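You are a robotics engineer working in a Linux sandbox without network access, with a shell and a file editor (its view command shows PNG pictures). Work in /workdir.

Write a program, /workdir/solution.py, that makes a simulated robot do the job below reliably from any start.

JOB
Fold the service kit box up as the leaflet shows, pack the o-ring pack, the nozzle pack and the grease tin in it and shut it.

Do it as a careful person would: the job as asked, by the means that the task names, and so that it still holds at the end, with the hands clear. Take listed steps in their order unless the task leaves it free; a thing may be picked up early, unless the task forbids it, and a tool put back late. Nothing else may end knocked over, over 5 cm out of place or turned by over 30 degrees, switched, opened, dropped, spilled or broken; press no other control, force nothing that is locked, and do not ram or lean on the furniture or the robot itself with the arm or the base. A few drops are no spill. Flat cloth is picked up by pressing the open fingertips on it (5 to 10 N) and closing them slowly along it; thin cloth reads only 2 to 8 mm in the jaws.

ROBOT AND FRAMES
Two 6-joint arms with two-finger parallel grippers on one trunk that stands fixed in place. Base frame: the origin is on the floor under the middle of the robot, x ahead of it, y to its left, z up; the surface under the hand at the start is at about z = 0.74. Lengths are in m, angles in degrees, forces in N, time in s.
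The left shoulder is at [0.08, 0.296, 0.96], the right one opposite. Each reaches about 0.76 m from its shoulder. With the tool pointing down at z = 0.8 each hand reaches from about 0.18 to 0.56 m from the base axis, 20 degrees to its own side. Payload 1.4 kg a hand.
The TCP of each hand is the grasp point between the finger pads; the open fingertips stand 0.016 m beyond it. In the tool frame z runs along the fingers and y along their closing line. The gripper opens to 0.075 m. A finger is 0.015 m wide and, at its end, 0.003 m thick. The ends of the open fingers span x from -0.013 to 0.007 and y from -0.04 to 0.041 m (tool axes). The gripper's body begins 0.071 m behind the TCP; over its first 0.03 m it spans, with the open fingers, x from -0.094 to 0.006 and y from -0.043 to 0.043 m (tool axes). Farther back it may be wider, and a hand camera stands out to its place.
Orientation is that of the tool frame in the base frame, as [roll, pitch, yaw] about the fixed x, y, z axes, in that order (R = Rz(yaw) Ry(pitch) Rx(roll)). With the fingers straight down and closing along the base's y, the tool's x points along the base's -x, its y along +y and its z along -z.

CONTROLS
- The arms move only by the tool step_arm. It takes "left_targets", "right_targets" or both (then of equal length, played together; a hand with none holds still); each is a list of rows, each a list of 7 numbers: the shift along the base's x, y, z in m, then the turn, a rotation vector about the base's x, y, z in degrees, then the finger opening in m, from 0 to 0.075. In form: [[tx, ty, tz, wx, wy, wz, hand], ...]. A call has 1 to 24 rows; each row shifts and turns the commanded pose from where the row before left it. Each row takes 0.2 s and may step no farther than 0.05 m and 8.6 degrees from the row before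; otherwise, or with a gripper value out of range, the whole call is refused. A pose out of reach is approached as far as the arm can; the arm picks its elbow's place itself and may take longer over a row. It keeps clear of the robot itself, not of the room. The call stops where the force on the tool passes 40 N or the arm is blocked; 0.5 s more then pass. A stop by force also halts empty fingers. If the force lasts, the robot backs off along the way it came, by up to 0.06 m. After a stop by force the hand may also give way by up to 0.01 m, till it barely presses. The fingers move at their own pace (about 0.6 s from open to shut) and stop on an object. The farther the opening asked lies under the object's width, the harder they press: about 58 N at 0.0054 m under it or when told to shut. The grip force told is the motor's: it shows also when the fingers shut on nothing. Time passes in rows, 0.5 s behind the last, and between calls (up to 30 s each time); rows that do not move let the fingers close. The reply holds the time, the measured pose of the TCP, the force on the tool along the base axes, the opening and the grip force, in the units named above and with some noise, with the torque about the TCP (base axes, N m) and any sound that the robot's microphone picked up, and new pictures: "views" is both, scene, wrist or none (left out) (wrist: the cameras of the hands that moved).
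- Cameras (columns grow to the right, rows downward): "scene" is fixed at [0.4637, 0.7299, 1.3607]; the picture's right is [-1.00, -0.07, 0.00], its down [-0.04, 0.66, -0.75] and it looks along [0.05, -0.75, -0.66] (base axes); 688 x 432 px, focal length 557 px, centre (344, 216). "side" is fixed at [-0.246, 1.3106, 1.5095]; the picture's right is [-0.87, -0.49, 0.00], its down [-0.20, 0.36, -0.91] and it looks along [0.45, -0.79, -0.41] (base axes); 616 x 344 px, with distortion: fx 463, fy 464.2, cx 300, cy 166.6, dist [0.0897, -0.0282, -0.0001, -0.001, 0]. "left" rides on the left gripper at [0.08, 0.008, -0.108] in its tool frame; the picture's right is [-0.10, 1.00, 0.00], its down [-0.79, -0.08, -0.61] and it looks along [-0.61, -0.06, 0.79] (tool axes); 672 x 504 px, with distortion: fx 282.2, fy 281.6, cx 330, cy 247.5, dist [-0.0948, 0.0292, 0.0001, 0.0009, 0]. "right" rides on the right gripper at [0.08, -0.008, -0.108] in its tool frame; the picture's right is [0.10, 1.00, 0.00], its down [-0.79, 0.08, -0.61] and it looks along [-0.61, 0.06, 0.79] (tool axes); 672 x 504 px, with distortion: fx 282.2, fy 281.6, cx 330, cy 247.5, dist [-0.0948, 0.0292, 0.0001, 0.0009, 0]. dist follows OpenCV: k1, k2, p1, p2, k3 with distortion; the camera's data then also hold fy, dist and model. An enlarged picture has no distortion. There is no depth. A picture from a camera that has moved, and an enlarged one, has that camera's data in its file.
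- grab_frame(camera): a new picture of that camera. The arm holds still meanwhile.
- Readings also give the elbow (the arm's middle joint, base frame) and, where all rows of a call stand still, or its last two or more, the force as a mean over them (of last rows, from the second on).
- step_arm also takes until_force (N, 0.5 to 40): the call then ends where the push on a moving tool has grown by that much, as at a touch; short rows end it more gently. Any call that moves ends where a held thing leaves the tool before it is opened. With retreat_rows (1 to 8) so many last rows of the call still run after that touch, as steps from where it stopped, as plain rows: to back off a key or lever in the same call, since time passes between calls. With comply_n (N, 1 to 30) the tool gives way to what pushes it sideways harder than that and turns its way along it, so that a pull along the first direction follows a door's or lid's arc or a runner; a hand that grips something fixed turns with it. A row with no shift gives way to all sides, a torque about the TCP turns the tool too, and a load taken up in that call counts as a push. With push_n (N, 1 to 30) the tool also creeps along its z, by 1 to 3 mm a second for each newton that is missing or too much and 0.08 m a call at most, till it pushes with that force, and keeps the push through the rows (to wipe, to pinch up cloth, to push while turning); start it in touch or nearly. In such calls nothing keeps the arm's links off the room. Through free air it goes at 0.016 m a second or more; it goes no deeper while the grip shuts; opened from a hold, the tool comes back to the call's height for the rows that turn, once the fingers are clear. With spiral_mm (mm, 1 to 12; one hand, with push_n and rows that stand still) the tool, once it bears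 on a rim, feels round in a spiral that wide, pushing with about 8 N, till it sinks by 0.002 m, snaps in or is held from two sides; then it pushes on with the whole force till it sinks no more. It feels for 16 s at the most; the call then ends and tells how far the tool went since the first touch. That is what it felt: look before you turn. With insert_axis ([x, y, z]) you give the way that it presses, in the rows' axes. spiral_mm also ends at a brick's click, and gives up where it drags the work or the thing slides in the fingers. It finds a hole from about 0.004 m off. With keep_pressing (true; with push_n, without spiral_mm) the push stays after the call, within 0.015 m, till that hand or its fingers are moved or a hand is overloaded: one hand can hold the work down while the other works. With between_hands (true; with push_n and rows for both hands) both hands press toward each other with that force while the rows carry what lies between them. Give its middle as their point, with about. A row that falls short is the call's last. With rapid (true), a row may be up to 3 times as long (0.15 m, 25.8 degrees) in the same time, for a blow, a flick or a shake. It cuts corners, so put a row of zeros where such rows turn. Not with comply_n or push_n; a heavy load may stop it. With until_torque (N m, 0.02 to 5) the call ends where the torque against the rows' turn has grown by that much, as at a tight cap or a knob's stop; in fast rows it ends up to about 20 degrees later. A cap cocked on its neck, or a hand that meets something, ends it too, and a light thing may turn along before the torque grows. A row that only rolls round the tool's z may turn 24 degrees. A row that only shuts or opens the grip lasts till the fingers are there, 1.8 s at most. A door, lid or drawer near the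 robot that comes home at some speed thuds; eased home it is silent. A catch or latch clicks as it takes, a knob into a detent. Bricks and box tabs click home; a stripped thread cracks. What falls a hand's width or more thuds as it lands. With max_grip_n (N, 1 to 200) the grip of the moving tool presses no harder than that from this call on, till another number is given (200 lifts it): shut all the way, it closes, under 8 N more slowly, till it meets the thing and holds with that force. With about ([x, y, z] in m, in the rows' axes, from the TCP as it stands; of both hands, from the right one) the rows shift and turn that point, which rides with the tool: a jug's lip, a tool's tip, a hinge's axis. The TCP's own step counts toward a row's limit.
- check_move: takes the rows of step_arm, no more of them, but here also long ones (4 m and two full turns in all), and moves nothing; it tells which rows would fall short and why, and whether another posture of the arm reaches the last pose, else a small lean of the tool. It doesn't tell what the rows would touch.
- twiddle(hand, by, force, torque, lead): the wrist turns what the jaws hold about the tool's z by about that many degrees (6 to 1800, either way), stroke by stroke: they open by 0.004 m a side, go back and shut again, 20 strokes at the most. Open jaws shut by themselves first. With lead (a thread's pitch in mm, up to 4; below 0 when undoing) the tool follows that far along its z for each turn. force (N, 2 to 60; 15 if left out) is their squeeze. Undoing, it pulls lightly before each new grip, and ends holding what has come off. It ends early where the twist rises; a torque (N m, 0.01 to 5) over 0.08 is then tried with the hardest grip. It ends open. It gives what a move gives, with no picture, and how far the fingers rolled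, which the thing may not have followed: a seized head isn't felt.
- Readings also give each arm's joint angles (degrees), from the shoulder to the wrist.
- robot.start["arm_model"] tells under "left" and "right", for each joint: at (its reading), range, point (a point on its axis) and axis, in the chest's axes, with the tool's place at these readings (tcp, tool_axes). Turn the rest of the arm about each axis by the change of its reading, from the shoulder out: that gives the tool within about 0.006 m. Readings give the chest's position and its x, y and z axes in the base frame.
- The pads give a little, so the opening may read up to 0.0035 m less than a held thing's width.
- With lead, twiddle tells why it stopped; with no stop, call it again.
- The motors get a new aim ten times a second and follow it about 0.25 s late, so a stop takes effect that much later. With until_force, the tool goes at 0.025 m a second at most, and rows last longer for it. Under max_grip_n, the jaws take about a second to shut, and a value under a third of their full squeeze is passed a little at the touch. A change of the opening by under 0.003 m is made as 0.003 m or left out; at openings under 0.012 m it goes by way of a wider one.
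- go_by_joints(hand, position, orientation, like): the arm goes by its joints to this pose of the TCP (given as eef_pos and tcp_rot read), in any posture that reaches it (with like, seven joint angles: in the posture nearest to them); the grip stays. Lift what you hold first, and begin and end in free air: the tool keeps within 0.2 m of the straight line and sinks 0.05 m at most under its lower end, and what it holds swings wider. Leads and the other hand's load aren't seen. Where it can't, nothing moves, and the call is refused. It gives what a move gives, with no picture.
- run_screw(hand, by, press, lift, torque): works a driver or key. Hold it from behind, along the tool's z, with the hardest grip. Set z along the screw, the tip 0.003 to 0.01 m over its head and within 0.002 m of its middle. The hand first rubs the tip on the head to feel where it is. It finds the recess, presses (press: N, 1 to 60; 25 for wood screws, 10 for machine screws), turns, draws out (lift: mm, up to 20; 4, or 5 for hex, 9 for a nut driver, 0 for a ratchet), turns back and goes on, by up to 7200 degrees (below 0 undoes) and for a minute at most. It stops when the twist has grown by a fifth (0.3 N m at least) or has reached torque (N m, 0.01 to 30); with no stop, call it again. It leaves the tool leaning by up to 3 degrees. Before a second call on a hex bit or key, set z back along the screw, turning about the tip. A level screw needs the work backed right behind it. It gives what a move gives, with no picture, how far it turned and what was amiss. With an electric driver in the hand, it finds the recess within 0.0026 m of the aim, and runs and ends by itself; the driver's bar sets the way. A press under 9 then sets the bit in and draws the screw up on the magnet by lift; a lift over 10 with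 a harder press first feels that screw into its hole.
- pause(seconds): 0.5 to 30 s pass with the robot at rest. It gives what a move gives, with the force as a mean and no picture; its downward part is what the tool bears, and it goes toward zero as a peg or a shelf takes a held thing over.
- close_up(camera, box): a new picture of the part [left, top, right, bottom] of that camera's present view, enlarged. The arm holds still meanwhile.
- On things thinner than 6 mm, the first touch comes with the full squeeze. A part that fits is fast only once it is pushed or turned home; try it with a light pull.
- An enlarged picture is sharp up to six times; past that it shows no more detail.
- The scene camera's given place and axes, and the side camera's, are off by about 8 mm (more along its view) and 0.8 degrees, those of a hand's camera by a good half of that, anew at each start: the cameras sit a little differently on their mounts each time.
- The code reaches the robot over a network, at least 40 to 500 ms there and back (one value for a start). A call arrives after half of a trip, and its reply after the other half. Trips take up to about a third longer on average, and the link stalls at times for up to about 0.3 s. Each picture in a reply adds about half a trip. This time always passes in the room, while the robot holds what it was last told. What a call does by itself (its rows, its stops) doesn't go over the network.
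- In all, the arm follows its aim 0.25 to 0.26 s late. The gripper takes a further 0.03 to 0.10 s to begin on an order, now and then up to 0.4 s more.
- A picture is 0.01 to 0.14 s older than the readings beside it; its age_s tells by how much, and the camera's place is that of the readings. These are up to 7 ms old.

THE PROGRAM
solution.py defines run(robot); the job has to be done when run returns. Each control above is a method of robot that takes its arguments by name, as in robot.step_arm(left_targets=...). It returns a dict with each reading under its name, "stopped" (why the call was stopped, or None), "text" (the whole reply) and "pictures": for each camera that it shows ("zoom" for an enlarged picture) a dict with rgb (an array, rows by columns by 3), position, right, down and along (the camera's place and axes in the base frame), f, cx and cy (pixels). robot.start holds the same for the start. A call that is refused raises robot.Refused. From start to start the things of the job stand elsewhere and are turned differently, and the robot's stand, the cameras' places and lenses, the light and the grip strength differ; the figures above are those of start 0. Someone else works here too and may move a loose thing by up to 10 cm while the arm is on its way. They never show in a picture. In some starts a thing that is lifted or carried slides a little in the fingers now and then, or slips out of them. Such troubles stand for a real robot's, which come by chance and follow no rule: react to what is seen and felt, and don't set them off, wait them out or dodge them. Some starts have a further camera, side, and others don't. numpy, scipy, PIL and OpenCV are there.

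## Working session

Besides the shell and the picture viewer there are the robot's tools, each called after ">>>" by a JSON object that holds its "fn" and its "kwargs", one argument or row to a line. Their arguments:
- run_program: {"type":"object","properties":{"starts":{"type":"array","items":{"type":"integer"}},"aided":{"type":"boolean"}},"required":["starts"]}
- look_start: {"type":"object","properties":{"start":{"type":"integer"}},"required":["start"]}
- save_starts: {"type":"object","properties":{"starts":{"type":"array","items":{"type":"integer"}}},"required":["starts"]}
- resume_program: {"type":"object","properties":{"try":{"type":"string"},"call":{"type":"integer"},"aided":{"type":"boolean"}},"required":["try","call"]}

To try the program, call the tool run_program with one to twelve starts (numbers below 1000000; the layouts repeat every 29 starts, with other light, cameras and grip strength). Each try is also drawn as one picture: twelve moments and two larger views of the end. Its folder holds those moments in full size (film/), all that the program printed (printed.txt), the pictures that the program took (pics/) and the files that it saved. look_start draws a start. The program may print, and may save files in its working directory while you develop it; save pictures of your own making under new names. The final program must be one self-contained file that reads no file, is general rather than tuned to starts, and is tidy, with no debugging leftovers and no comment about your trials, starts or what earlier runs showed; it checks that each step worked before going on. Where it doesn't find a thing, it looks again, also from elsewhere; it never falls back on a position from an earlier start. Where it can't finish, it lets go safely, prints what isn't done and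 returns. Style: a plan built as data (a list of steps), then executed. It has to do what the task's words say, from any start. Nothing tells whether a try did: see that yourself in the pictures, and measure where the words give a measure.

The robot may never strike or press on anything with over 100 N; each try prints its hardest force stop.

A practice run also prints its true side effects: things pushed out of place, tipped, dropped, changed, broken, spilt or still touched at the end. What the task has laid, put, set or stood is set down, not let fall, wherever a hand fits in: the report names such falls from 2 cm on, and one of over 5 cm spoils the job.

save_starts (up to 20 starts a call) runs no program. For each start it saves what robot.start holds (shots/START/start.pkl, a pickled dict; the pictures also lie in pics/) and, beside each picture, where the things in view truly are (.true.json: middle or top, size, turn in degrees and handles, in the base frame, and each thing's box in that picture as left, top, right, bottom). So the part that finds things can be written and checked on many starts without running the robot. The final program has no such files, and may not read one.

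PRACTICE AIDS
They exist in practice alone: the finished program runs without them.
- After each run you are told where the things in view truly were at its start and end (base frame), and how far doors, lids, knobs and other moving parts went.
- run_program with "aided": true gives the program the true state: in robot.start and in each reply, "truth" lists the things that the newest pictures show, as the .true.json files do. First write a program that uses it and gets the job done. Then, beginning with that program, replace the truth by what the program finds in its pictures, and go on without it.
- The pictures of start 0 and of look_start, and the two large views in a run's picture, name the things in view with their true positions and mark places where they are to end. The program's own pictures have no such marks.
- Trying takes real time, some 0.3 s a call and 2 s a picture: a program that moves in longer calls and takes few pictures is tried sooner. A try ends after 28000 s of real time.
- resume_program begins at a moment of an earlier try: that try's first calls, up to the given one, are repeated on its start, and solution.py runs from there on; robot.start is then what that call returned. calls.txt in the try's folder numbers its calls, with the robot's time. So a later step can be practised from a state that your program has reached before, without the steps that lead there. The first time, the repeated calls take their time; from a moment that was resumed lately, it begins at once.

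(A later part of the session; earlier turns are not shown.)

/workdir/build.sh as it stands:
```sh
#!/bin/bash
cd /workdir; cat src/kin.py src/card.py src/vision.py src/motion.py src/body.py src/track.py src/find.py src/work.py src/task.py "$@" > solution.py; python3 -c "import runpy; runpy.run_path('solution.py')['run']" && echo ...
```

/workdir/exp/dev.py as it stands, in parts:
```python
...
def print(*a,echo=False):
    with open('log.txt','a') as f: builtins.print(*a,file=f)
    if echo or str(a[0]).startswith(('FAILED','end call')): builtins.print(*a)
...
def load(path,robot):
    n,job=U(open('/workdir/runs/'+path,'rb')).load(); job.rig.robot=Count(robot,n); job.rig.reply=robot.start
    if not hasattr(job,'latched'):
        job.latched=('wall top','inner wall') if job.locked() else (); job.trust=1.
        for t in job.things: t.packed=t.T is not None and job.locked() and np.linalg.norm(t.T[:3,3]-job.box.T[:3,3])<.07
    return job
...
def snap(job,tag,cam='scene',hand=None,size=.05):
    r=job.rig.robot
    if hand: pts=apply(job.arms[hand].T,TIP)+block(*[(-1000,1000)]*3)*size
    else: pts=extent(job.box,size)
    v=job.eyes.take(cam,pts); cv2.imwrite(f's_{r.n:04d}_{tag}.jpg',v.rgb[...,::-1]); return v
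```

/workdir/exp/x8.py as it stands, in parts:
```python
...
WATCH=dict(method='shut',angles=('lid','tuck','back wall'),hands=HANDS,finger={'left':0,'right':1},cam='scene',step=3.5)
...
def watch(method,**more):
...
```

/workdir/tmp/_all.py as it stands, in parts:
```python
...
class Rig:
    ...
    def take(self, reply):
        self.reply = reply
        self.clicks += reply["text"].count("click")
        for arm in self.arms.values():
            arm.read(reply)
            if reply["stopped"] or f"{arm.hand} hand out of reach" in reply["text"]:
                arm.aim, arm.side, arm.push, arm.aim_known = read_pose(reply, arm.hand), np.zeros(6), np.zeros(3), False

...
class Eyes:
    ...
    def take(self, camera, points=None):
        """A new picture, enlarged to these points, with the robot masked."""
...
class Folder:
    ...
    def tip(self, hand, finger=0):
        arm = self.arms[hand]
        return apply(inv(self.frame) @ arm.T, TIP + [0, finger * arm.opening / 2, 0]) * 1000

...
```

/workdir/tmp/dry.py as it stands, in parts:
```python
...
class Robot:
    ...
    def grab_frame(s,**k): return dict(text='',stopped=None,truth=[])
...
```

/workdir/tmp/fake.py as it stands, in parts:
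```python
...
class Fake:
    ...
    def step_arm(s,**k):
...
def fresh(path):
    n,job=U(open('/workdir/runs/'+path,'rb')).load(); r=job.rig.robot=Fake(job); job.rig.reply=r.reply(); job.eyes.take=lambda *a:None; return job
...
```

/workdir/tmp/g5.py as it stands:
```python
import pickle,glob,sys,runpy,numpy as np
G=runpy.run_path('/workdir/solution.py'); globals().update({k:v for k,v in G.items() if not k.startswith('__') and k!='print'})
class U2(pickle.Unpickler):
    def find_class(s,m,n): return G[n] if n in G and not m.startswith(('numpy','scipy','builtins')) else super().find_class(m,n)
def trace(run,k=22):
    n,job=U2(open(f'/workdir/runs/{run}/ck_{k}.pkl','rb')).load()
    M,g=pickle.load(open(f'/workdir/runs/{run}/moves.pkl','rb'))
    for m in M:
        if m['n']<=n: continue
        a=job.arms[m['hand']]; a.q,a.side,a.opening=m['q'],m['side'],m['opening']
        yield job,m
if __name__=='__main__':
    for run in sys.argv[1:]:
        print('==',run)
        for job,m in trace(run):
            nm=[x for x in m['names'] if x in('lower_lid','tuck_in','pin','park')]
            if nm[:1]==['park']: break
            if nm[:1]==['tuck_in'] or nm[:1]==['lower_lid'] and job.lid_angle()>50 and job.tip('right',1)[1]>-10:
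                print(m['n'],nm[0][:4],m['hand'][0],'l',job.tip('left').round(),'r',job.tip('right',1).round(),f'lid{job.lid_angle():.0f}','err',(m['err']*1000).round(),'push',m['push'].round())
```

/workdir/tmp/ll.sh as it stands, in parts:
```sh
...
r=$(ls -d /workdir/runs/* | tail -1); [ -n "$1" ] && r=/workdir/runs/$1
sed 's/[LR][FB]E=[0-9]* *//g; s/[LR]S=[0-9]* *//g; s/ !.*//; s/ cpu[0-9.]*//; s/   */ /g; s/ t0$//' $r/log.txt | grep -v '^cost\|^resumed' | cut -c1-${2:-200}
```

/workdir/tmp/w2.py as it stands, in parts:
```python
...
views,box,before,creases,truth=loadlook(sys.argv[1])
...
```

```bash
cd /workdir; cat runs/096_start39/log.txt | sed 's/\. / /g; s/\.\]/]/g; s/\[ */[/g; s/  */ /g' | cut -c1-150
```

```text
resumed 095_start39/ck_22.pkl
[22] shut the box call 778 real0
780 l[-3 59 73] r[-83 -270 217] BW=33 T=58 b[-6 -11 1] -2 t0
782 l[-2 59 59] r[-83 -270 217] BW=33 T=58 b[-6 -11 1] -2 t0
784 l[-3 59 46] r[-82 -270 217] BW=33 T=58 b[-6 -11 1] -2 t0
786 l[-3 59 46] r[-28 -241 127] L=-0 T=58 RW=88 b[-6 -11 1] -2 t0
788 l[-3 59 46] r[-29 -239 61] L=-0 T=58 RW=88 b[-6 -11 1] -2 t0
790 l[-3 59 46] r[-26 -240 64] L=-0 T=58 RW=88 b[-6 -11 1] -2 t0
792 l[-3 59 46] r[-1 -173 62] BW=33 L=-0 T=58 LW=88 RW=88 b[-6 -11 1] -2 t0
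794 l[-3 59 46] r[-6 -69 125] BW=88 L=7 T=58 LW=88 RW=88 b[-6 -11 1] -2 t0
796 l[-3 59 46] r[-2 -43 127] BW=91 L=20 T=58 LW=88 RW=88 b[-6 -11 2] -2 t0
798 l[-3 59 46] r[-3 -45 115] BW=91 L=20 LW=88 RW=88 b[-6 -11 1] -2 t0
800 l[-3 59 46] r[1 -43 122] BW=91 L=20 LW=88 RW=88 b[-6 -11 1] -2 t0
802 l[-3 59 46] r[3 -19 114] BW=91 L=37 T=58 LW=88 RW=88 b[-6 -11 1] -2 t0
804 l[-4 60 46] r[2 -20 112] BW=91 L=39 LW=88 RW=88 b[-6 -11 1] -2 t0
806 l[-4 60 46] r[-1 -23 106] BW=91 L=39 T=58 RW=88 b[-6 -11 1] -2 t0
808 l[-4 60 46] r[-2 -7 102] BW=91 L=50 T=58 LW=88 RW=88 b[-6 -11 1] -2 t0
810 l[-4 60 46] r[-0 -10 103] BW=90 L=47 T=58 LW=88 RW=88 b[-6 -11 1] -2 t0
812 l[-4 60 46] r[0 -14 98] BW=90 L=49 T=58 RW=88 b[-6 -11 1] -2 t0
814 l[-4 60 46] r[-0 2 91] BW=91 L=59 T=58 RW=88 b[-6 -11 1] -2 t0
816 l[-4 60 46] r[1 -0 90] BW=90 L=59 T=58 RW=88 b[-6 -11 1] -2 t0
818 l[-4 60 46] r[1 -6 89] BW=90 L=57 T=58 RW=88 b[-6 -11 1] -2 t0
820 l[-4 60 46] r[-1 -8 86] BW=91 L=58 T=58 RW=88 b[-7 -11 1] -2 t0
822 l[-3 64 110] r[-1 -7 87] BW=91 L=57 T=58 LW=88 RW=88 b[-7 -10 1] -2 t0
824 l[-3 60 100] r[-1 -7 87] BW=91 L=58 T=73 LW=88 RW=88 b[-6 -9 1] -1 t0
830 l[-3 56 95] r[-0 -6 87] BW=91 L=58 T=91 LW=88 RW=88 b[-6 -9 1] -2 t0
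836 l[8 51 91] r[-0 -6 87] BW=91 L=56 T=105 LW=88 RW=88 b[-5 -8 1] -2 t0
838 l[6 51 92] r[-0 -6 87] BW=91 L=56 T=106 LW=88 RW=88 b[-5 -8 1] -2 t0
840 l[0 50 91] r[-0 -5 87] BW=91 L=56 T=107 LW=88 RW=88 b[-5 -8 1] -2 t0
842 l[-3 52 75] r[1 -1 80] BW=91 L=64 T=113 RW=88 b[-5 -8 1] -2 t0
850 l[-2 54 66] r[1 2 75] BW=91 L=68 T=116 RW=88 b[-5 -7 1] -2 t0
858 l[-1 55 59] r[2 4 71] BW=91 L=71 T=117 RW=88 b[-5 -6 1] -2 t0
864 l[-1 56 52] r[2 6 66] BW=91 L=75 T=115 RW=88 b[-5 -6 1] -2 t0
872 l[-1 59 51] r[2 9 58] BW=91 L=81 T=123 RW=88 b[-5 -5 1] -2 t0
874 l[1 83 74] r[2 10 57] BW=91 L=82 T=96 RW=88 b[-5 -5 1] -2 t0
876 l[1 83 74] r[2 12 44] BW=91 L=92 T=88 RW=88 b[-5 -5 1] -2 t0
878 l[2 83 75] r[1 14 65] BW=87 L=92 T=87 RW=88 b[-5 -5 1] -2 t0
```

```bash
cd /workdir && cat > exp/x9.py <<'E'
FROM='095_start39/ck_22.pkl'
watch('shut',angles=('back wall','lid','tuck'),step=1.)
_line=line
def line(job,force=False):
    r=job.rig.robot
    if r.n>=807:
        _line(job)
        if r.n<826: snap(job,'t','left','left',.06)
    elif r.n>=798: print(r.n,job.tip('left').round(),job.tip('right',1).round(),job.arms['left'].push.round())
E
./build.sh exp/dev.py exp/x8.py exp/x9.py
```

```text
built
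```

>>> {"fn": "resume_program", "kwargs": {
  "try": "095_start39",
  "call": 778,
  "aided": true
}}

```text
start 39: the program ran to its end; ended at 1753 s after 66 calls; force stops 0; side effects: none; picture: runs/097_start39/film.png
truly, at the start (base frame, m): service kit box middle [0.311, 0.046, 0.741], turned -85.0 degrees; o-ring pack middle [0.32, 0.302, 0.749], turned 101.0 degrees; service kit box inside top [0.313, 0.046, 0.743], turned -85.0 degrees; nozzle pack middle [0.584, -0.092, 0.749], turned -125.0 degrees; grease tin middle [0.448, -0.156, 0.749], turned -160.0 degrees; adjusting knob middle [0.405, -0.47, 0.853], turned -90.0 degrees; service kit box left side middle [0.301, 0.155, 0.741], turned to 0.0 degrees (shut 90.0, open 0.0); service kit box left front ear middle [0.207, 0.146, 0.741], turned to -0.0 degrees (shut 90.0, open 0.0); service kit box left back ear middle [0.392, 0.163, 0.741], turned to 0.0 degrees (shut 90.0, open 0.0); scrap dish middle [0.285, -0.62, 0.752], turned -90.0 degrees; service kit box front wall middle [0.22, 0.037, 0.741], turned to -0.0 degrees (shut 90.0, open 0.0); service kit box back wall middle [0.403, 0.054, 0.741], turned to -0.0 degrees (shut 90.0, open 0.0); service kit box wall top middle [0.194, 0.035, 0.741], turned to -0.0 degrees (shut 90.0, open 0.0); service kit box inner wall middle [0.169, 0.033, 0.741], turned to 0.0 degrees (shut 90.0, open 0.0); service kit box left lid wing middle [0.483, 0.161, 0.741], turned to 0.0 degrees (shut 90.0, open 0.0); service kit box lid middle [0.489, 0.062, 0.741], turned to -0.0 degrees (shut 90.0, open 0.0)
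truly, at the end (base frame, m): service kit box middle [0.355, 0.024, 0.741], turned 179.0 degrees; o-ring pack middle [0.386, 0.048, 0.752], turned 179.0 degrees; service kit box inside top [0.355, 0.022, 0.743], turned 179.0 degrees; nozzle pack middle [0.374, -0.008, 0.752], turned 179.0 degrees; grease tin middle [0.309, 0.022, 0.752], turned -159.0 degrees; service kit box lid middle [0.355, 0.017, 0.786], turned to 92.9 degrees (shut 90.0, open 0.0); service kit box wall top middle [0.356, 0.09, 0.787], turned to 87.4 degrees (shut 90.0, open 0.0); service kit box front wall middle [0.356, 0.093, 0.764], turned to 89.3 degrees (shut 90.0, open 0.0); service kit box lid flap middle [0.356, 0.081, 0.768], turned to 86.6 degrees (shut 90.0, open 0.0); service kit box inner wall middle [0.356, 0.086, 0.765], turned to 91.7 degrees (shut 90.0, open 0.0); service kit box back wall middle [0.354, -0.046, 0.764], turned to 87.2 degrees (shut 90.0, open 0.0); service kit box right front ear middle [0.298, 0.09, 0.764], turned to 89.6 degrees (shut 90.0, open 0.0); service kit box right back ear middle [0.293, -0.042, 0.764], turned to 89.4 degrees (shut 90.0, open 0.0); service kit box left back ear middle [0.415, -0.043, 0.764], turned to 89.4 degrees (shut 90.0, open 0.0); service kit box right lid wing middle [0.272, 0.02, 0.769], turned to 87.8 degrees (shut 90.0, open 0.0); service kit box left lid wing middle [0.437, 0.018, 0.769], turned to 87.9 degrees (shut 90.0, open 0.0)
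truly, parts that move: service kit box left side turns from 90 (shut) to 0 (open) degrees: 0 at the start, 0 to 89 on the way, 89 at the end; service kit box left front ear turns from 90 (shut) to 0 (open) degrees: -0 at the start, -0 to -0 on the way, -0 at the end; service kit box left back ear turns from 90 (shut) to 0 (open) degrees: 0 at the start, 0 to 94.2 on the way, 89.4 at the end; service kit box front wall turns from 90 (shut) to 0 (open) degrees: -0 at the start, -0 to 89.5 on the way, 89.3 at the end; service kit box back wall turns from 90 (shut) to 0 (open) degrees: -0 at the start, -0 to 90.8 on the way, 87.2 at the end; service kit box wall top turns from 90 (shut) to 0 (open) degrees: -0 at the start, -0 to 87.4 on the way, 87.4 at the end; service kit box inner wall turns from 90 (shut) to 0 (open) degrees: 0 at the start, 0 to 93.2 on the way, 91.7 at the end; service kit box left lid wing turns from 90 (shut) to 0 (open) degrees: 0 at the start, 0 to 88 on the way, 87.9 at the end
resumed 095_start39/ck_22.pkl
```

```bash
cd /workdir; cat runs/097_start39/log.txt | sed 's/\. / /g; s/\.\]/]/g; s/\[ */[/g; s/  */ /g' | cut -c1-150
```

```text
resumed 095_start39/ck_22.pkl
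[22] shut the box call 778 real0
798 [-2 64 111] [-1 -7 88] [0 0 0]
799 [-1 60 100] [-1 -6 88] [0 -1 -1]
800 [-2 56 96] [-1 -6 88] [0 -3 -1]
801 [1 50 92] [-1 -6 88] [0 -4 -2]
802 [-0 49 93] [-1 -6 88] [0 -4 -2]
803 [-4 53 74] [0 -1 81] [0 -5 -2]
804 [-4 53 74] [0 -1 81] [0 -5 -2]
805 [-3 54 75] [1 -1 81] [0 -4 -1]
806 [-2 54 75] [1 -1 81] [1 -4 -1]
808 l[-2 54 66] r[1 2 76] BW=91 L=67 T=111 b[-6 -8 1] -2 t0
820 l[-2 55 58] r[1 4 71] BW=91 L=71 T=113 b[-6 -8 1] -1 t0
830 l[-2 57 52] r[1 7 67] BW=91 L=75 T=112 b[-5 -7 1] -1 t0
838 l[-1 60 51] r[1 9 59] BW=91 L=81 T=116 b[-5 -7 1] -1 t0
840 l[0 84 74] r[1 10 58] BW=91 L=82 T=96 b[-5 -7 1] -1 t0
842 l[0 84 74] r[1 12 44] BW=91 L=92 T=88 b[-5 -6 1] -1 t0
844 l[1 84 74] r[0 13 63] BW=87 L=93 T=87 b[-5 -6 1] -1 t0
```

```bash
cd /workdir && cat > exp/x9.py <<'E'
def run(robot):
    job=load('095_start39/ck_22.pkl',robot); job.rig.take(robot.start)
    WATCH.update(angles=('back wall','lid','tuck'))
    def show(tag):
        line(job,True); r=job.rig.robot
        for k,t in r.fresh.items():
            if k.endswith(('lid','flap')): print('   ',k[16:],(np.array(t['centre'])-r.fresh['service kit box']['centre'])*1000)
        snap(job,tag,'left','left',.06); snap(job,tag+'s','scene','left',.07)
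        if 'side' in robot.start['pictures']: cv2.imwrite(f'side_{tag}.jpg',robot.grab_frame(camera='side')['pictures']['side']['rgb'][...,::-1])
    show('a')
    for k in range(3):
        job.rig.take(robot.step_arm(left_targets=[[0,-.001,0,0,0,0,0]]*3)); show(f'b{k}')
E
./build.sh exp/dev.py exp/x8.py exp/x9.py
```

```text
built
```

>>> {"fn": "resume_program", "kwargs": {
  "try": "095_start39",
  "call": 810,
  "aided": true
}}

```text
start 39: the program ran to its end; ended at 1735 s after 15 calls; force stops 0; side effects: kit mailer lid is still touched; picture: runs/098_start39/film.png
truly, at the start (base frame, m): service kit box middle [0.311, 0.046, 0.741], turned -85.0 degrees; o-ring pack middle [0.32, 0.302, 0.749], turned 101.0 degrees; service kit box inside top [0.313, 0.046, 0.743], turned -85.0 degrees; nozzle pack middle [0.584, -0.092, 0.749], turned -125.0 degrees; grease tin middle [0.448, -0.156, 0.749], turned -160.0 degrees; adjusting knob middle [0.405, -0.47, 0.853], turned -90.0 degrees; service kit box left side middle [0.301, 0.155, 0.741], turned to 0.0 degrees (shut 90.0, open 0.0); service kit box left front ear middle [0.207, 0.146, 0.741], turned to -0.0 degrees (shut 90.0, open 0.0); service kit box left back ear middle [0.392, 0.163, 0.741], turned to 0.0 degrees (shut 90.0, open 0.0); scrap dish middle [0.285, -0.62, 0.752], turned -90.0 degrees; service kit box front wall middle [0.22, 0.037, 0.741], turned to -0.0 degrees (shut 90.0, open 0.0); service kit box back wall middle [0.403, 0.054, 0.741], turned to -0.0 degrees (shut 90.0, open 0.0); service kit box wall top middle [0.194, 0.035, 0.741], turned to -0.0 degrees (shut 90.0, open 0.0); service kit box inner wall middle [0.169, 0.033, 0.741], turned to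 0.0 degrees (shut 90.0, open 0.0); service kit box left lid wing middle [0.483, 0.161, 0.741], turned to 0.0 degrees (shut 90.0, open 0.0); service kit box lid middle [0.489, 0.062, 0.741], turned to -0.0 degrees (shut 90.0, open 0.0)
truly, at the end (base frame, m): service kit box middle [0.354, 0.022, 0.741], turned 179.0 degrees; o-ring pack middle [0.385, 0.046, 0.752], turned 179.0 degrees; service kit box inside top [0.354, 0.02, 0.743], turned 179.0 degrees; nozzle pack middle [0.373, -0.01, 0.752], turned 179.0 degrees; grease tin middle [0.308, 0.02, 0.752], turned -159.0 degrees; service kit box lid middle [0.354, 0.016, 0.797], turned to 79.7 degrees (shut 90.0, open 0.0); service kit box lid flap middle [0.354, 0.091, 0.794], turned to 61.1 degrees (shut 90.0, open 0.0); service kit box wall top middle [0.354, 0.088, 0.787], turned to 87.3 degrees (shut 90.0, open 0.0); service kit box back wall middle [0.353, -0.047, 0.764], turned to 90.6 degrees (shut 90.0, open 0.0); service kit box inner wall middle [0.354, 0.084, 0.765], turned to 91.8 degrees (shut 90.0, open 0.0); service kit box front wall middle [0.354, 0.091, 0.764], turned to 89.3 degrees (shut 90.0, open 0.0); service kit box right back ear middle [0.292, -0.043, 0.764], turned to 90.4 degrees (shut 90.0, open 0.0); service kit box left back ear middle [0.414, -0.044, 0.764], turned to 90.5 degrees (shut 90.0, open 0.0); service kit box right front ear middle [0.296, 0.088, 0.765], turned to 89.6 degrees (shut 90.0, open 0.0); service kit box right lid wing middle [0.271, 0.023, 0.781], turned to 87.8 degrees (shut 90.0, open 0.0); service kit box left lid wing middle [0.436, 0.021, 0.781], turned to 87.9 degrees (shut 90.0, open 0.0)
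truly, parts that move: service kit box left side turns from 90 (shut) to 0 (open) degrees: 0 at the start, 0 to 89 on the way, 89 at the end; service kit box left front ear turns from 90 (shut) to 0 (open) degrees: -0 at the start, -0 to -0 on the way, -0 at the end; service kit box left back ear turns from 90 (shut) to 0 (open) degrees: 0 at the start, 0 to 95.4 on the way, 90.5 at the end; service kit box front wall turns from 90 (shut) to 0 (open) degrees: -0 at the start, -0 to 89.5 on the way, 89.3 at the end; service kit box back wall turns from 90 (shut) to 0 (open) degrees: -0 at the start, -0 to 90.8 on the way, 90.6 at the end; service kit box wall top turns from 90 (shut) to 0 (open) degrees: -0 at the start, -0 to 87.3 on the way, 87.3 at the end; service kit box inner wall turns from 90 (shut) to 0 (open) degrees: 0 at the start, 0 to 93.2 on the way, 91.8 at the end; service kit box left lid wing turns from 90 (shut) to 0 (open) degrees: 0 at the start, 0 to 88 on the way, 87.9 at the end
```

```bash
cd /workdir; cat runs/098_start39/log.txt | sed 's/\. / /g; s/\.\]/]/g; s/\[ */[/g; s/  */ /g' | cut -c1-150; ls runs/098_start39
```

```text
779 l[3 55 76] r[-0 -0 78] BW=87 L=79 T=64 b[-6 -9 1] -1 t0
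 lid flap [1 64 61]
 lid [0 -9 60]
782 l[-10 38 84] r[-1 2 78] BW=91 L=80 T=61 b[-6 -9 1] -1 t0
 lid [0 -5 56]
 lid flap [0 69 53]
785 l[-11 36 84] r[-0 3 78] BW=91 L=80 T=61 b[-6 -9 1] -1 t0
 lid [0 -5 56]
 lid flap [0 69 53]
788 l[-13 33 84] r[-1 3 78] BW=91 L=80 T=61 b[-6 -8 1] -1 t0
 lid [0 -6 56]
 lid flap [0 68 53]
calls.txt
film
film.png
log.txt
pics
printed.txt
s_0780_a.jpg
s_0781_as.jpg
s_0783_b0.jpg
s_0784_b0s.jpg
s_0786_b1.jpg
s_0787_b1s.jpg
s_0789_b2.jpg
s_0790_b2s.jpg
solution.py
```

```bash
cd /workdir && cat > exp/x9.py <<'E'
def run(robot):
    job=load('095_start39/ck_22.pkl',robot); job.rig.take(robot.start)
    WATCH.update(angles=('back wall','lid','tuck'))
    line(job,True); r=job.rig.robot
    for k,t in r.fresh.items():
        if k.endswith(('lid','flap')): print('   ',k[16:],(np.array(t['centre'])-r.fresh['service kit box']['centre'])*1000)
E
./build.sh exp/dev.py exp/x8.py exp/x9.py; sed -n '795,812p' runs/095_start39/calls.txt | tr '\n' ';'
```

```text
built
795 1699.4 s step_arm;796 1700.7 s step_arm;797 1702.0 s step_arm;798 1704.5 s step_arm;799 1708.4 s step_arm;800 1709.9 s step_arm;801 1711.2 s step_arm;802 1712.5 s step_arm;803 1713.8 s step_arm;804 1715.0 s step_arm;805 1716.6 s step_arm;806 1717.8 s step_arm;807 1719.3 s step_arm;808 1721.0 s step_arm;809 1722.5 s step_arm;810 1724.0 s step_arm;811 1725.3 s step_arm;812 1727.6 s step_arm;
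```

>>> {"fn": "resume_program", "kwargs": {
  "try": "095_start39",
  "call": 801,
  "aided": true
}}

```text
start 39: the program ran to its end; ended at 1712 s after 1 calls; force stops 0; side effects: kit mailer lid is still touched; kit mailer flap is still touched; picture: runs/099_start39/film.png
truly, at the start (base frame, m): service kit box middle [0.311, 0.046, 0.741], turned -85.0 degrees; o-ring pack middle [0.32, 0.302, 0.749], turned 101.0 degrees; service kit box inside top [0.313, 0.046, 0.743], turned -85.0 degrees; nozzle pack middle [0.584, -0.092, 0.749], turned -125.0 degrees; grease tin middle [0.448, -0.156, 0.749], turned -160.0 degrees; adjusting knob middle [0.405, -0.47, 0.853], turned -90.0 degrees; service kit box left side middle [0.301, 0.155, 0.741], turned to 0.0 degrees (shut 90.0, open 0.0); service kit box left front ear middle [0.207, 0.146, 0.741], turned to -0.0 degrees (shut 90.0, open 0.0); service kit box left back ear middle [0.392, 0.163, 0.741], turned to 0.0 degrees (shut 90.0, open 0.0); scrap dish middle [0.285, -0.62, 0.752], turned -90.0 degrees; service kit box front wall middle [0.22, 0.037, 0.741], turned to -0.0 degrees (shut 90.0, open 0.0); service kit box back wall middle [0.403, 0.054, 0.741], turned to -0.0 degrees (shut 90.0, open 0.0); service kit box wall top middle [0.194, 0.035, 0.741], turned to -0.0 degrees (shut 90.0, open 0.0); service kit box inner wall middle [0.169, 0.033, 0.741], turned to 0.0 degrees (shut 90.0, open 0.0); service kit box left lid wing middle [0.483, 0.161, 0.741], turned to 0.0 degrees (shut 90.0, open 0.0); service kit box lid middle [0.489, 0.062, 0.741], turned to -0.0 degrees (shut 90.0, open 0.0)
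truly, at the end (base frame, m): service kit box middle [0.354, 0.021, 0.741], turned 179.0 degrees; o-ring pack middle [0.385, 0.045, 0.752], turned 178.0 degrees; service kit box inside top [0.354, 0.019, 0.743], turned 179.0 degrees; nozzle pack middle [0.373, -0.011, 0.752], turned 179.0 degrees; grease tin middle [0.308, 0.019, 0.752], turned -160.0 degrees; service kit box lid flap middle [0.355, 0.08, 0.837], turned to 63.4 degrees (shut 90.0, open 0.0); service kit box lid middle [0.354, 0.008, 0.817], turned to 60.9 degrees (shut 90.0, open 0.0); service kit box wall top middle [0.355, 0.087, 0.787], turned to 87.3 degrees (shut 90.0, open 0.0); service kit box back wall middle [0.353, -0.048, 0.764], turned to 90.8 degrees (shut 90.0, open 0.0); service kit box inner wall middle [0.355, 0.083, 0.765], turned to 91.8 degrees (shut 90.0, open 0.0); service kit box front wall middle [0.355, 0.09, 0.764], turned to 89.3 degrees (shut 90.0, open 0.0); service kit box right back ear middle [0.291, -0.042, 0.764], turned to 95.2 degrees (shut 90.0, open 0.0); service kit box left back ear middle [0.414, -0.044, 0.764], turned to 95.4 degrees (shut 90.0, open 0.0); service kit box right lid wing middle [0.271, 0.02, 0.803], turned to 87.8 degrees (shut 90.0, open 0.0); service kit box left lid wing middle [0.436, 0.018, 0.803], turned to 87.9 degrees (shut 90.0, open 0.0); service kit box right front ear middle [0.296, 0.087, 0.764], turned to 89.6 degrees (shut 90.0, open 0.0)
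truly, parts that move: service kit box left side turns from 90 (shut) to 0 (open) degrees: 0 at the start, 0 to 89 on the way, 89 at the end; service kit box left front ear turns from 90 (shut) to 0 (open) degrees: -0 at the start, -0 to -0 on the way, -0 at the end; service kit box left back ear turns from 90 (shut) to 0 (open) degrees: 0 at the start, 0 to 95.4 on the way, 95.4 at the end; service kit box front wall turns from 90 (shut) to 0 (open) degrees: -0 at the start, -0 to 89.5 on the way, 89.3 at the end; service kit box back wall turns from 90 (shut) to 0 (open) degrees: -0 at the start, -0 to 90.8 on the way, 90.8 at the end; service kit box wall top turns from 90 (shut) to 0 (open) degrees: -0 at the start, -0 to 87.3 on the way, 87.3 at the end; service kit box inner wall turns from 90 (shut) to 0 (open) degrees: 0 at the start, 0 to 93.2 on the way, 91.8 at the end; service kit box left lid wing turns from 90 (shut) to 0 (open) degrees: 0 at the start, 0 to 88 on the way, 87.9 at the end
```

>>> {"fn": "resume_program", "kwargs": {
  "try": "095_start39",
  "call": 805,
  "aided": true
}}

```text
start 39: the program ran to its end; ended at 1717 s after 1 calls; force stops 0; side effects: kit mailer lid is still touched; kit mailer flap is still touched; picture: runs/100_start39/film.png
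truly, at the start (base frame, m): service kit box middle [0.311, 0.046, 0.741], turned -85.0 degrees; o-ring pack middle [0.32, 0.302, 0.749], turned 101.0 degrees; service kit box inside top [0.313, 0.046, 0.743], turned -85.0 degrees; nozzle pack middle [0.584, -0.092, 0.749], turned -125.0 degrees; grease tin middle [0.448, -0.156, 0.749], turned -160.0 degrees; adjusting knob middle [0.405, -0.47, 0.853], turned -90.0 degrees; service kit box left side middle [0.301, 0.155, 0.741], turned to 0.0 degrees (shut 90.0, open 0.0); service kit box left front ear middle [0.207, 0.146, 0.741], turned to -0.0 degrees (shut 90.0, open 0.0); service kit box left back ear middle [0.392, 0.163, 0.741], turned to 0.0 degrees (shut 90.0, open 0.0); scrap dish middle [0.285, -0.62, 0.752], turned -90.0 degrees; service kit box front wall middle [0.22, 0.037, 0.741], turned to -0.0 degrees (shut 90.0, open 0.0); service kit box back wall middle [0.403, 0.054, 0.741], turned to -0.0 degrees (shut 90.0, open 0.0); service kit box wall top middle [0.194, 0.035, 0.741], turned to -0.0 degrees (shut 90.0, open 0.0); service kit box inner wall middle [0.169, 0.033, 0.741], turned to 0.0 degrees (shut 90.0, open 0.0); service kit box left lid wing middle [0.483, 0.161, 0.741], turned to 0.0 degrees (shut 90.0, open 0.0); service kit box lid middle [0.489, 0.062, 0.741], turned to -0.0 degrees (shut 90.0, open 0.0)
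truly, at the end (base frame, m): service kit box middle [0.354, 0.021, 0.741], turned 179.0 degrees; o-ring pack middle [0.386, 0.045, 0.752], turned 178.0 degrees; nozzle pack middle [0.373, -0.011, 0.752], turned 179.0 degrees; grease tin middle [0.308, 0.02, 0.752], turned -160.0 degrees; service kit box lid flap middle [0.355, 0.076, 0.822], turned to 92.3 degrees (shut 90.0, open 0.0); service kit box lid middle [0.354, 0.011, 0.812], turned to 65.5 degrees (shut 90.0, open 0.0); service kit box wall top middle [0.355, 0.087, 0.787], turned to 87.3 degrees (shut 90.0, open 0.0); service kit box back wall middle [0.353, -0.048, 0.764], turned to 90.5 degrees (shut 90.0, open 0.0); service kit box inner wall middle [0.355, 0.083, 0.765], turned to 91.8 degrees (shut 90.0, open 0.0); service kit box front wall middle [0.355, 0.09, 0.764], turned to 89.3 degrees (shut 90.0, open 0.0); service kit box right back ear middle [0.292, -0.044, 0.764], turned to 90.7 degrees (shut 90.0, open 0.0); service kit box right lid wing middle [0.271, 0.021, 0.798], turned to 87.8 degrees (shut 90.0, open 0.0); service kit box right front ear middle [0.297, 0.088, 0.765], turned to 89.6 degrees (shut 90.0, open 0.0); service kit box right side middle [0.267, 0.022, 0.764], turned to 89.0 degrees (shut 90.0, open 0.0); service kit box left side middle [0.441, 0.02, 0.764], turned to 89.0 degrees (shut 90.0, open 0.0); box leaflet middle [0.791, 0.025, 0.873], turned -82.0 degrees
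truly, parts that move: service kit box left side turns from 90 (shut) to 0 (open) degrees: 0 at the start, 0 to 89 on the way, 89 at the end; service kit box left front ear turns from 90 (shut) to 0 (open) degrees: -0 at the start, -0 to -0 on the way, -0 at the end; service kit box left back ear turns from 90 (shut) to 0 (open) degrees: 0 at the start, 0 to 0 on the way, 0 at the end; service kit box front wall turns from 90 (shut) to 0 (open) degrees: -0 at the start, -0 to 89.3 on the way, 89.3 at the end; service kit box back wall turns from 90 (shut) to 0 (open) degrees: -0 at the start, -0 to 90.8 on the way, 90.5 at the end; service kit box wall top turns from 90 (shut) to 0 (open) degrees: -0 at the start, -0 to 87.3 on the way, 87.3 at the end; service kit box inner wall turns from 90 (shut) to 0 (open) degrees: 0 at the start, 0 to 91.8 on the way, 91.8 at the end; service kit box left lid wing turns from 90 (shut) to 0 (open) degrees: 0 at the start, 0 to 0 on the way, 0 at the end
```

```bash
cd /workdir; cat runs/099_start39/log.txt runs/100_start39/log.txt | sed 's/\. / /g; s/\.\]/]/g; s/\[ */[/g; s/  */ /g' | cut -c1-150
```

```text
779 l[-3 61 98] r[-1 -4 88] BW=91 L=61 T=64 b[-6 -9 1] -1 t0
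 lid flap [1 58 96]
 lid [0 -13 76]
779 l[2 53 89] r[-1 -4 87] BW=90 L=65 T=92 b[-6 -9 1] -1 t0
 lid flap [1 55 81]
 lid [0 -10 72]
```

>>> {"fn": "resume_program", "kwargs": {
  "try": "095_start39",
  "call": 799,
  "aided": true
}}

```text
start 39: the program ran to its end; ended at 1709 s after 1 calls; force stops 0; side effects: kit mailer lid is still touched; picture: runs/101_start39/film.png
truly, at the start (base frame, m): service kit box middle [0.311, 0.046, 0.741], turned -85.0 degrees; o-ring pack middle [0.32, 0.302, 0.749], turned 101.0 degrees; service kit box inside top [0.313, 0.046, 0.743], turned -85.0 degrees; nozzle pack middle [0.584, -0.092, 0.749], turned -125.0 degrees; grease tin middle [0.448, -0.156, 0.749], turned -160.0 degrees; adjusting knob middle [0.405, -0.47, 0.853], turned -90.0 degrees; service kit box left side middle [0.301, 0.155, 0.741], turned to 0.0 degrees (shut 90.0, open 0.0); service kit box left front ear middle [0.207, 0.146, 0.741], turned to -0.0 degrees (shut 90.0, open 0.0); service kit box left back ear middle [0.392, 0.163, 0.741], turned to 0.0 degrees (shut 90.0, open 0.0); scrap dish middle [0.285, -0.62, 0.752], turned -90.0 degrees; service kit box front wall middle [0.22, 0.037, 0.741], turned to -0.0 degrees (shut 90.0, open 0.0); service kit box back wall middle [0.403, 0.054, 0.741], turned to -0.0 degrees (shut 90.0, open 0.0); service kit box wall top middle [0.194, 0.035, 0.741], turned to -0.0 degrees (shut 90.0, open 0.0); service kit box inner wall middle [0.169, 0.033, 0.741], turned to 0.0 degrees (shut 90.0, open 0.0); service kit box left lid wing middle [0.483, 0.161, 0.741], turned to 0.0 degrees (shut 90.0, open 0.0); service kit box lid middle [0.489, 0.062, 0.741], turned to -0.0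 degrees (shut 90.0, open 0.0)
truly, at the end (base frame, m): service kit box middle [0.354, 0.02, 0.741], turned 179.0 degrees; o-ring pack middle [0.385, 0.044, 0.752], turned 178.0 degrees; service kit box inside top [0.354, 0.018, 0.743], turned 179.0 degrees; nozzle pack middle [0.373, -0.012, 0.752], turned 179.0 degrees; grease tin middle [0.308, 0.019, 0.752], turned -160.0 degrees; service kit box lid flap middle [0.354, 0.078, 0.842], turned to 57.9 degrees (shut 90.0, open 0.0); service kit box lid middle [0.353, 0.007, 0.819], turned to 59.2 degrees (shut 90.0, open 0.0); service kit box back wall middle [0.353, -0.049, 0.764], turned to 90.8 degrees (shut 90.0, open 0.0); service kit box wall top middle [0.355, 0.086, 0.787], turned to 87.3 degrees (shut 90.0, open 0.0); service kit box right back ear middle [0.291, -0.042, 0.764], turned to 95.2 degrees (shut 90.0, open 0.0); service kit box left back ear middle [0.414, -0.044, 0.764], turned to 95.4 degrees (shut 90.0, open 0.0); service kit box right lid wing middle [0.271, 0.019, 0.805], turned to 87.8 degrees (shut 90.0, open 0.0); service kit box left lid wing middle [0.436, 0.017, 0.805], turned to 87.9 degrees (shut 90.0, open 0.0); service kit box front wall middle [0.355, 0.089, 0.764], turned to 89.3 degrees (shut 90.0, open 0.0); service kit box inner wall middle [0.355, 0.082, 0.765], turned to 91.8 degrees (shut 90.0, open 0.0); service kit box right side middle [0.267, 0.021, 0.764], turned to 89.0 degrees (shut 90.0, open 0.0)
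truly, parts that move: service kit box left side turns from 90 (shut) to 0 (open) degrees: 0 at the start, 0 to 89 on the way, 89 at the end; service kit box left front ear turns from 90 (shut) to 0 (open) degrees: -0 at the start, -0 to -0 on the way, -0 at the end; service kit box left back ear turns from 90 (shut) to 0 (open) degrees: 0 at the start, 0 to 95.4 on the way, 95.4 at the end; service kit box front wall turns from 90 (shut) to 0 (open) degrees: -0 at the start, -0 to 89.5 on the way, 89.3 at the end; service kit box back wall turns from 90 (shut) to 0 (open) degrees: -0 at the start, -0 to 90.8 on the way, 90.8 at the end; service kit box wall top turns from 90 (shut) to 0 (open) degrees: -0 at the start, -0 to 87.3 on the way, 87.3 at the end; service kit box inner wall turns from 90 (shut) to 0 (open) degrees: 0 at the start, 0 to 93.2 on the way, 91.8 at the end; service kit box left lid wing turns from 90 (shut) to 0 (open) degrees: 0 at the start, 0 to 88 on the way, 87.9 at the end
```

```bash
cd /workdir; cat runs/101_start39/log.txt | sed 's/\. / /g; s/\.\]/]/g; s/\[ */[/g; s/  */ /g' | cut -c1-150; cd tmp; cat > g6.py <<'E'
from g5 import *
import glob
for d in sorted(glob.glob('/workdir/runs/09[45]_start*')):
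    run=d.split('/')[-1]; out=[]; seen=0
    for job,m in trace(run):
        nm=[x for x in m['names'] if x in('lower_lid','tuck_in','pin','park')]
        if nm[:1]==['park']: break
        if nm[:1]==['tuck_in']:
            if not seen: out.append(f"r{job.tip('right',1)[1]:.0f},{job.tip('right',1)[2]:.0f} T{job.box.angles['tuck']:.0f}")
            seen=1
            if m['hand']=='right': break
            out.append(f"{job.tip('left')[1]:.0f},{job.tip('left')[2]:.0f}/{-m['push'][1]:.0f}")
    print(run[2:3],run[9:].ljust(2),' '.join(out))
E
python3 g6.py
```

```text
779 l[-3 62 110] r[-1 -5 88] BW=91 L=59 T=58 b[-6 -10 1] -1 t0
 lid flap [0 58 101]
 lid [-1 -13 78]
4 0  r-5,87 T58 66,110/-0 62,98/1 62,96/2 60,99/2 57,95/4 54,89/5 50,89/6 47,92/5 52,74/5
4 11 r-6,85 T59 65,109/-0 61,97/1 61,96/2 61,96/2 57,93/3 52,86/4 52,88/3 54,75/4
4 12 r-7,84 T59 66,105/-0 61,96/1 61,95/1 61,94/1 57,92/2 52,88/4 52,87/3 51,91/3 54,75/4
4 19 r-6,86 T58 65,107/-0 61,96/1 58,91/2 57,94/3 56,94/3 51,87/4 52,89/3 54,74/4
4 2  r-4,86 T59 66,105/-0 63,94/1 57,91/3 51,88/4 51,90/3 50,91/3 54,74/4
4 33 r-7,84 T58 65,106/-0 61,95/1 56,92/2 52,85/3 52,87/2 51,89/2 52,74/5
4 42 r-3,85 T58 66,105/-0 63,93/1 62,93/2 63,92/2 58,89/3 50,87/5 50,87/3 52,89/2 52,73/5
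4 45 r-6,86 T59 66,104/-0 63,93/1 61,97/2 57,93/3 52,89/5 53,74/4
4 46 r-4,85 T58 68,102/-0 64,91/1 62,93/1 57,90/2 52,87/3 54,72/4
4 5  r-4,87 T59 67,106/-0 63,96/1 62,95/2 62,95/2 56,92/4 56,92/3 51,89/5 50,89/4 50,91/3 53,75/4
4 7  r-6,86 T58 65,107/-0 61,97/1 56,93/3 51,88/4 51,91/3 54,74/5
4 8  r-6,86 T59 65,104/-0 61,94/1 61,96/1 56,93/3 51,89/4 54,74/4
5 30 r-5,88 T58 63,109/-0 60,100/1 56,95/3 50,91/4 50,92/4 50,93/3 54,73/4
5 32 r-4,87 T59 64,105/-0 61,95/1 61,96/1 60,98/1 58,92/2 52,90/4 52,89/4 52,89/4 55,75/4
5 34 r-7,84 T60 65,104/-0 61,95/1 56,91/2 52,88/3 52,73/4
5 35 r-4,87 T59 63,107/-0 60,96/1 56,92/2 52,88/3 50,91/3 51,90/2 52,75/4
5 37 r-6,86 T58 66,106/-0 61,97/1 61,96/2 62,95/1 56,92/3 56,92/3 52,90/4 50,91/4 51,89/3 53,76/5
5 38 r-5,85 T59 68,104/-0 63,94/1 57,89/3 51,86/4 51,89/3 51,90/3 53,73/4
5 39 r-5,89 T58 63,112/-0 60,101/1 60,99/2 59,100/2 56,99/3 56,96/4 54,91/5 54,91/6 53,92/7 58,74/5
5 40 r-4,86 T61 66,107/-0 62,97/1 62,96/2 61,95/3 57,91/4 57,91/4 57,92/4 51,90/6 51,90/5 50,90/5 54,76/4
5 43 r-4,85 T60 68,103/-0 64,93/1 62,93/2 62,93/2 57,89/4 51,89/5 51,86/4 53,76/4
5 44 r-5,86 T59 66,106/-0 62,96/1 58,91/3 51,88/4 51,87/4 50,89/3 53,74/4
5 47 r-6,82 T61 68,100/-0 62,92/1 63,90/2 63,90/2 58,87/3 57,89/3 58,86/3 54,83/4 53,84/3 51,88/3 53,73/4
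5 71 r-5,85 T59 64,104/-0 60,94/1 61,93/1 61,93/0 57,91/1 57,91/1 52,88/3 51,88/3 52,89/2 54,73/4
```

```bash
cd /workdir && for d in runs/09[45]_start*; do grep '^  look' $d/log.txt | tail -1 | sed 's/[LR][FB]E=[0-9]* *//g; s/[LR][SW]=[0-9]* *//g; s/ !.*//; s/.*trust//; s/box\[.*\] -[0-9.]* FW/FW/; s/off.*true/true/; s/\(WT\|IW\|FW\)=[0-9]* *//g' ; done | tr '\n' ';'
```

```text
0.76 BW=87 L=95 T=86 || true: ;0.74 BW=89 L=95 T=86 || true: ;0.72 BW=90 L=95 T=86 || true: ;0.74 BW=92 L=91 T=72 || true: T=88;0.77 BW=90 L=93 T=86 || true: ;0.80 BW=88 L=94 T=86 || true: ;0.79 BW=88 L=94 T=86 || true: ;0.82 BW=86 L=95 T=86 || true: ;0.75 BW=88 L=92 T=65 || true: T=85;0.82 BW=88 L=94 T=86 || true: ;0.77 BW=90 L=93 T=71 || true: T=87;0.73 BW=93 L=96 T=86 || true: L=93 BW=90;0.72 BW=87 L=95 T=86 || true: ;0.78 BW=89 L=96 T=86 || true: L=93;0.79 BW=88 L=95 T=86 || true:;0.77 BW=87 L=93 T=86 || true: ;0.77 BW=90 L=93 T=86 || true: ;0.78 BW=88 L=95 T=86 || true: T=83;0.92 BW=86 L=83 T=82 || true: T=92 ;0.79 BW=90 L=94 T=71 || true: T=87;0.75 BW=90 L=94 T=73 || true: T=87;0.79 BW=91 L=92 T=86 || true: ;0.78 BW=90 L=93 T=70 || true: T=86;0.75 BW=89 L=95 T=86 || true: ;
```

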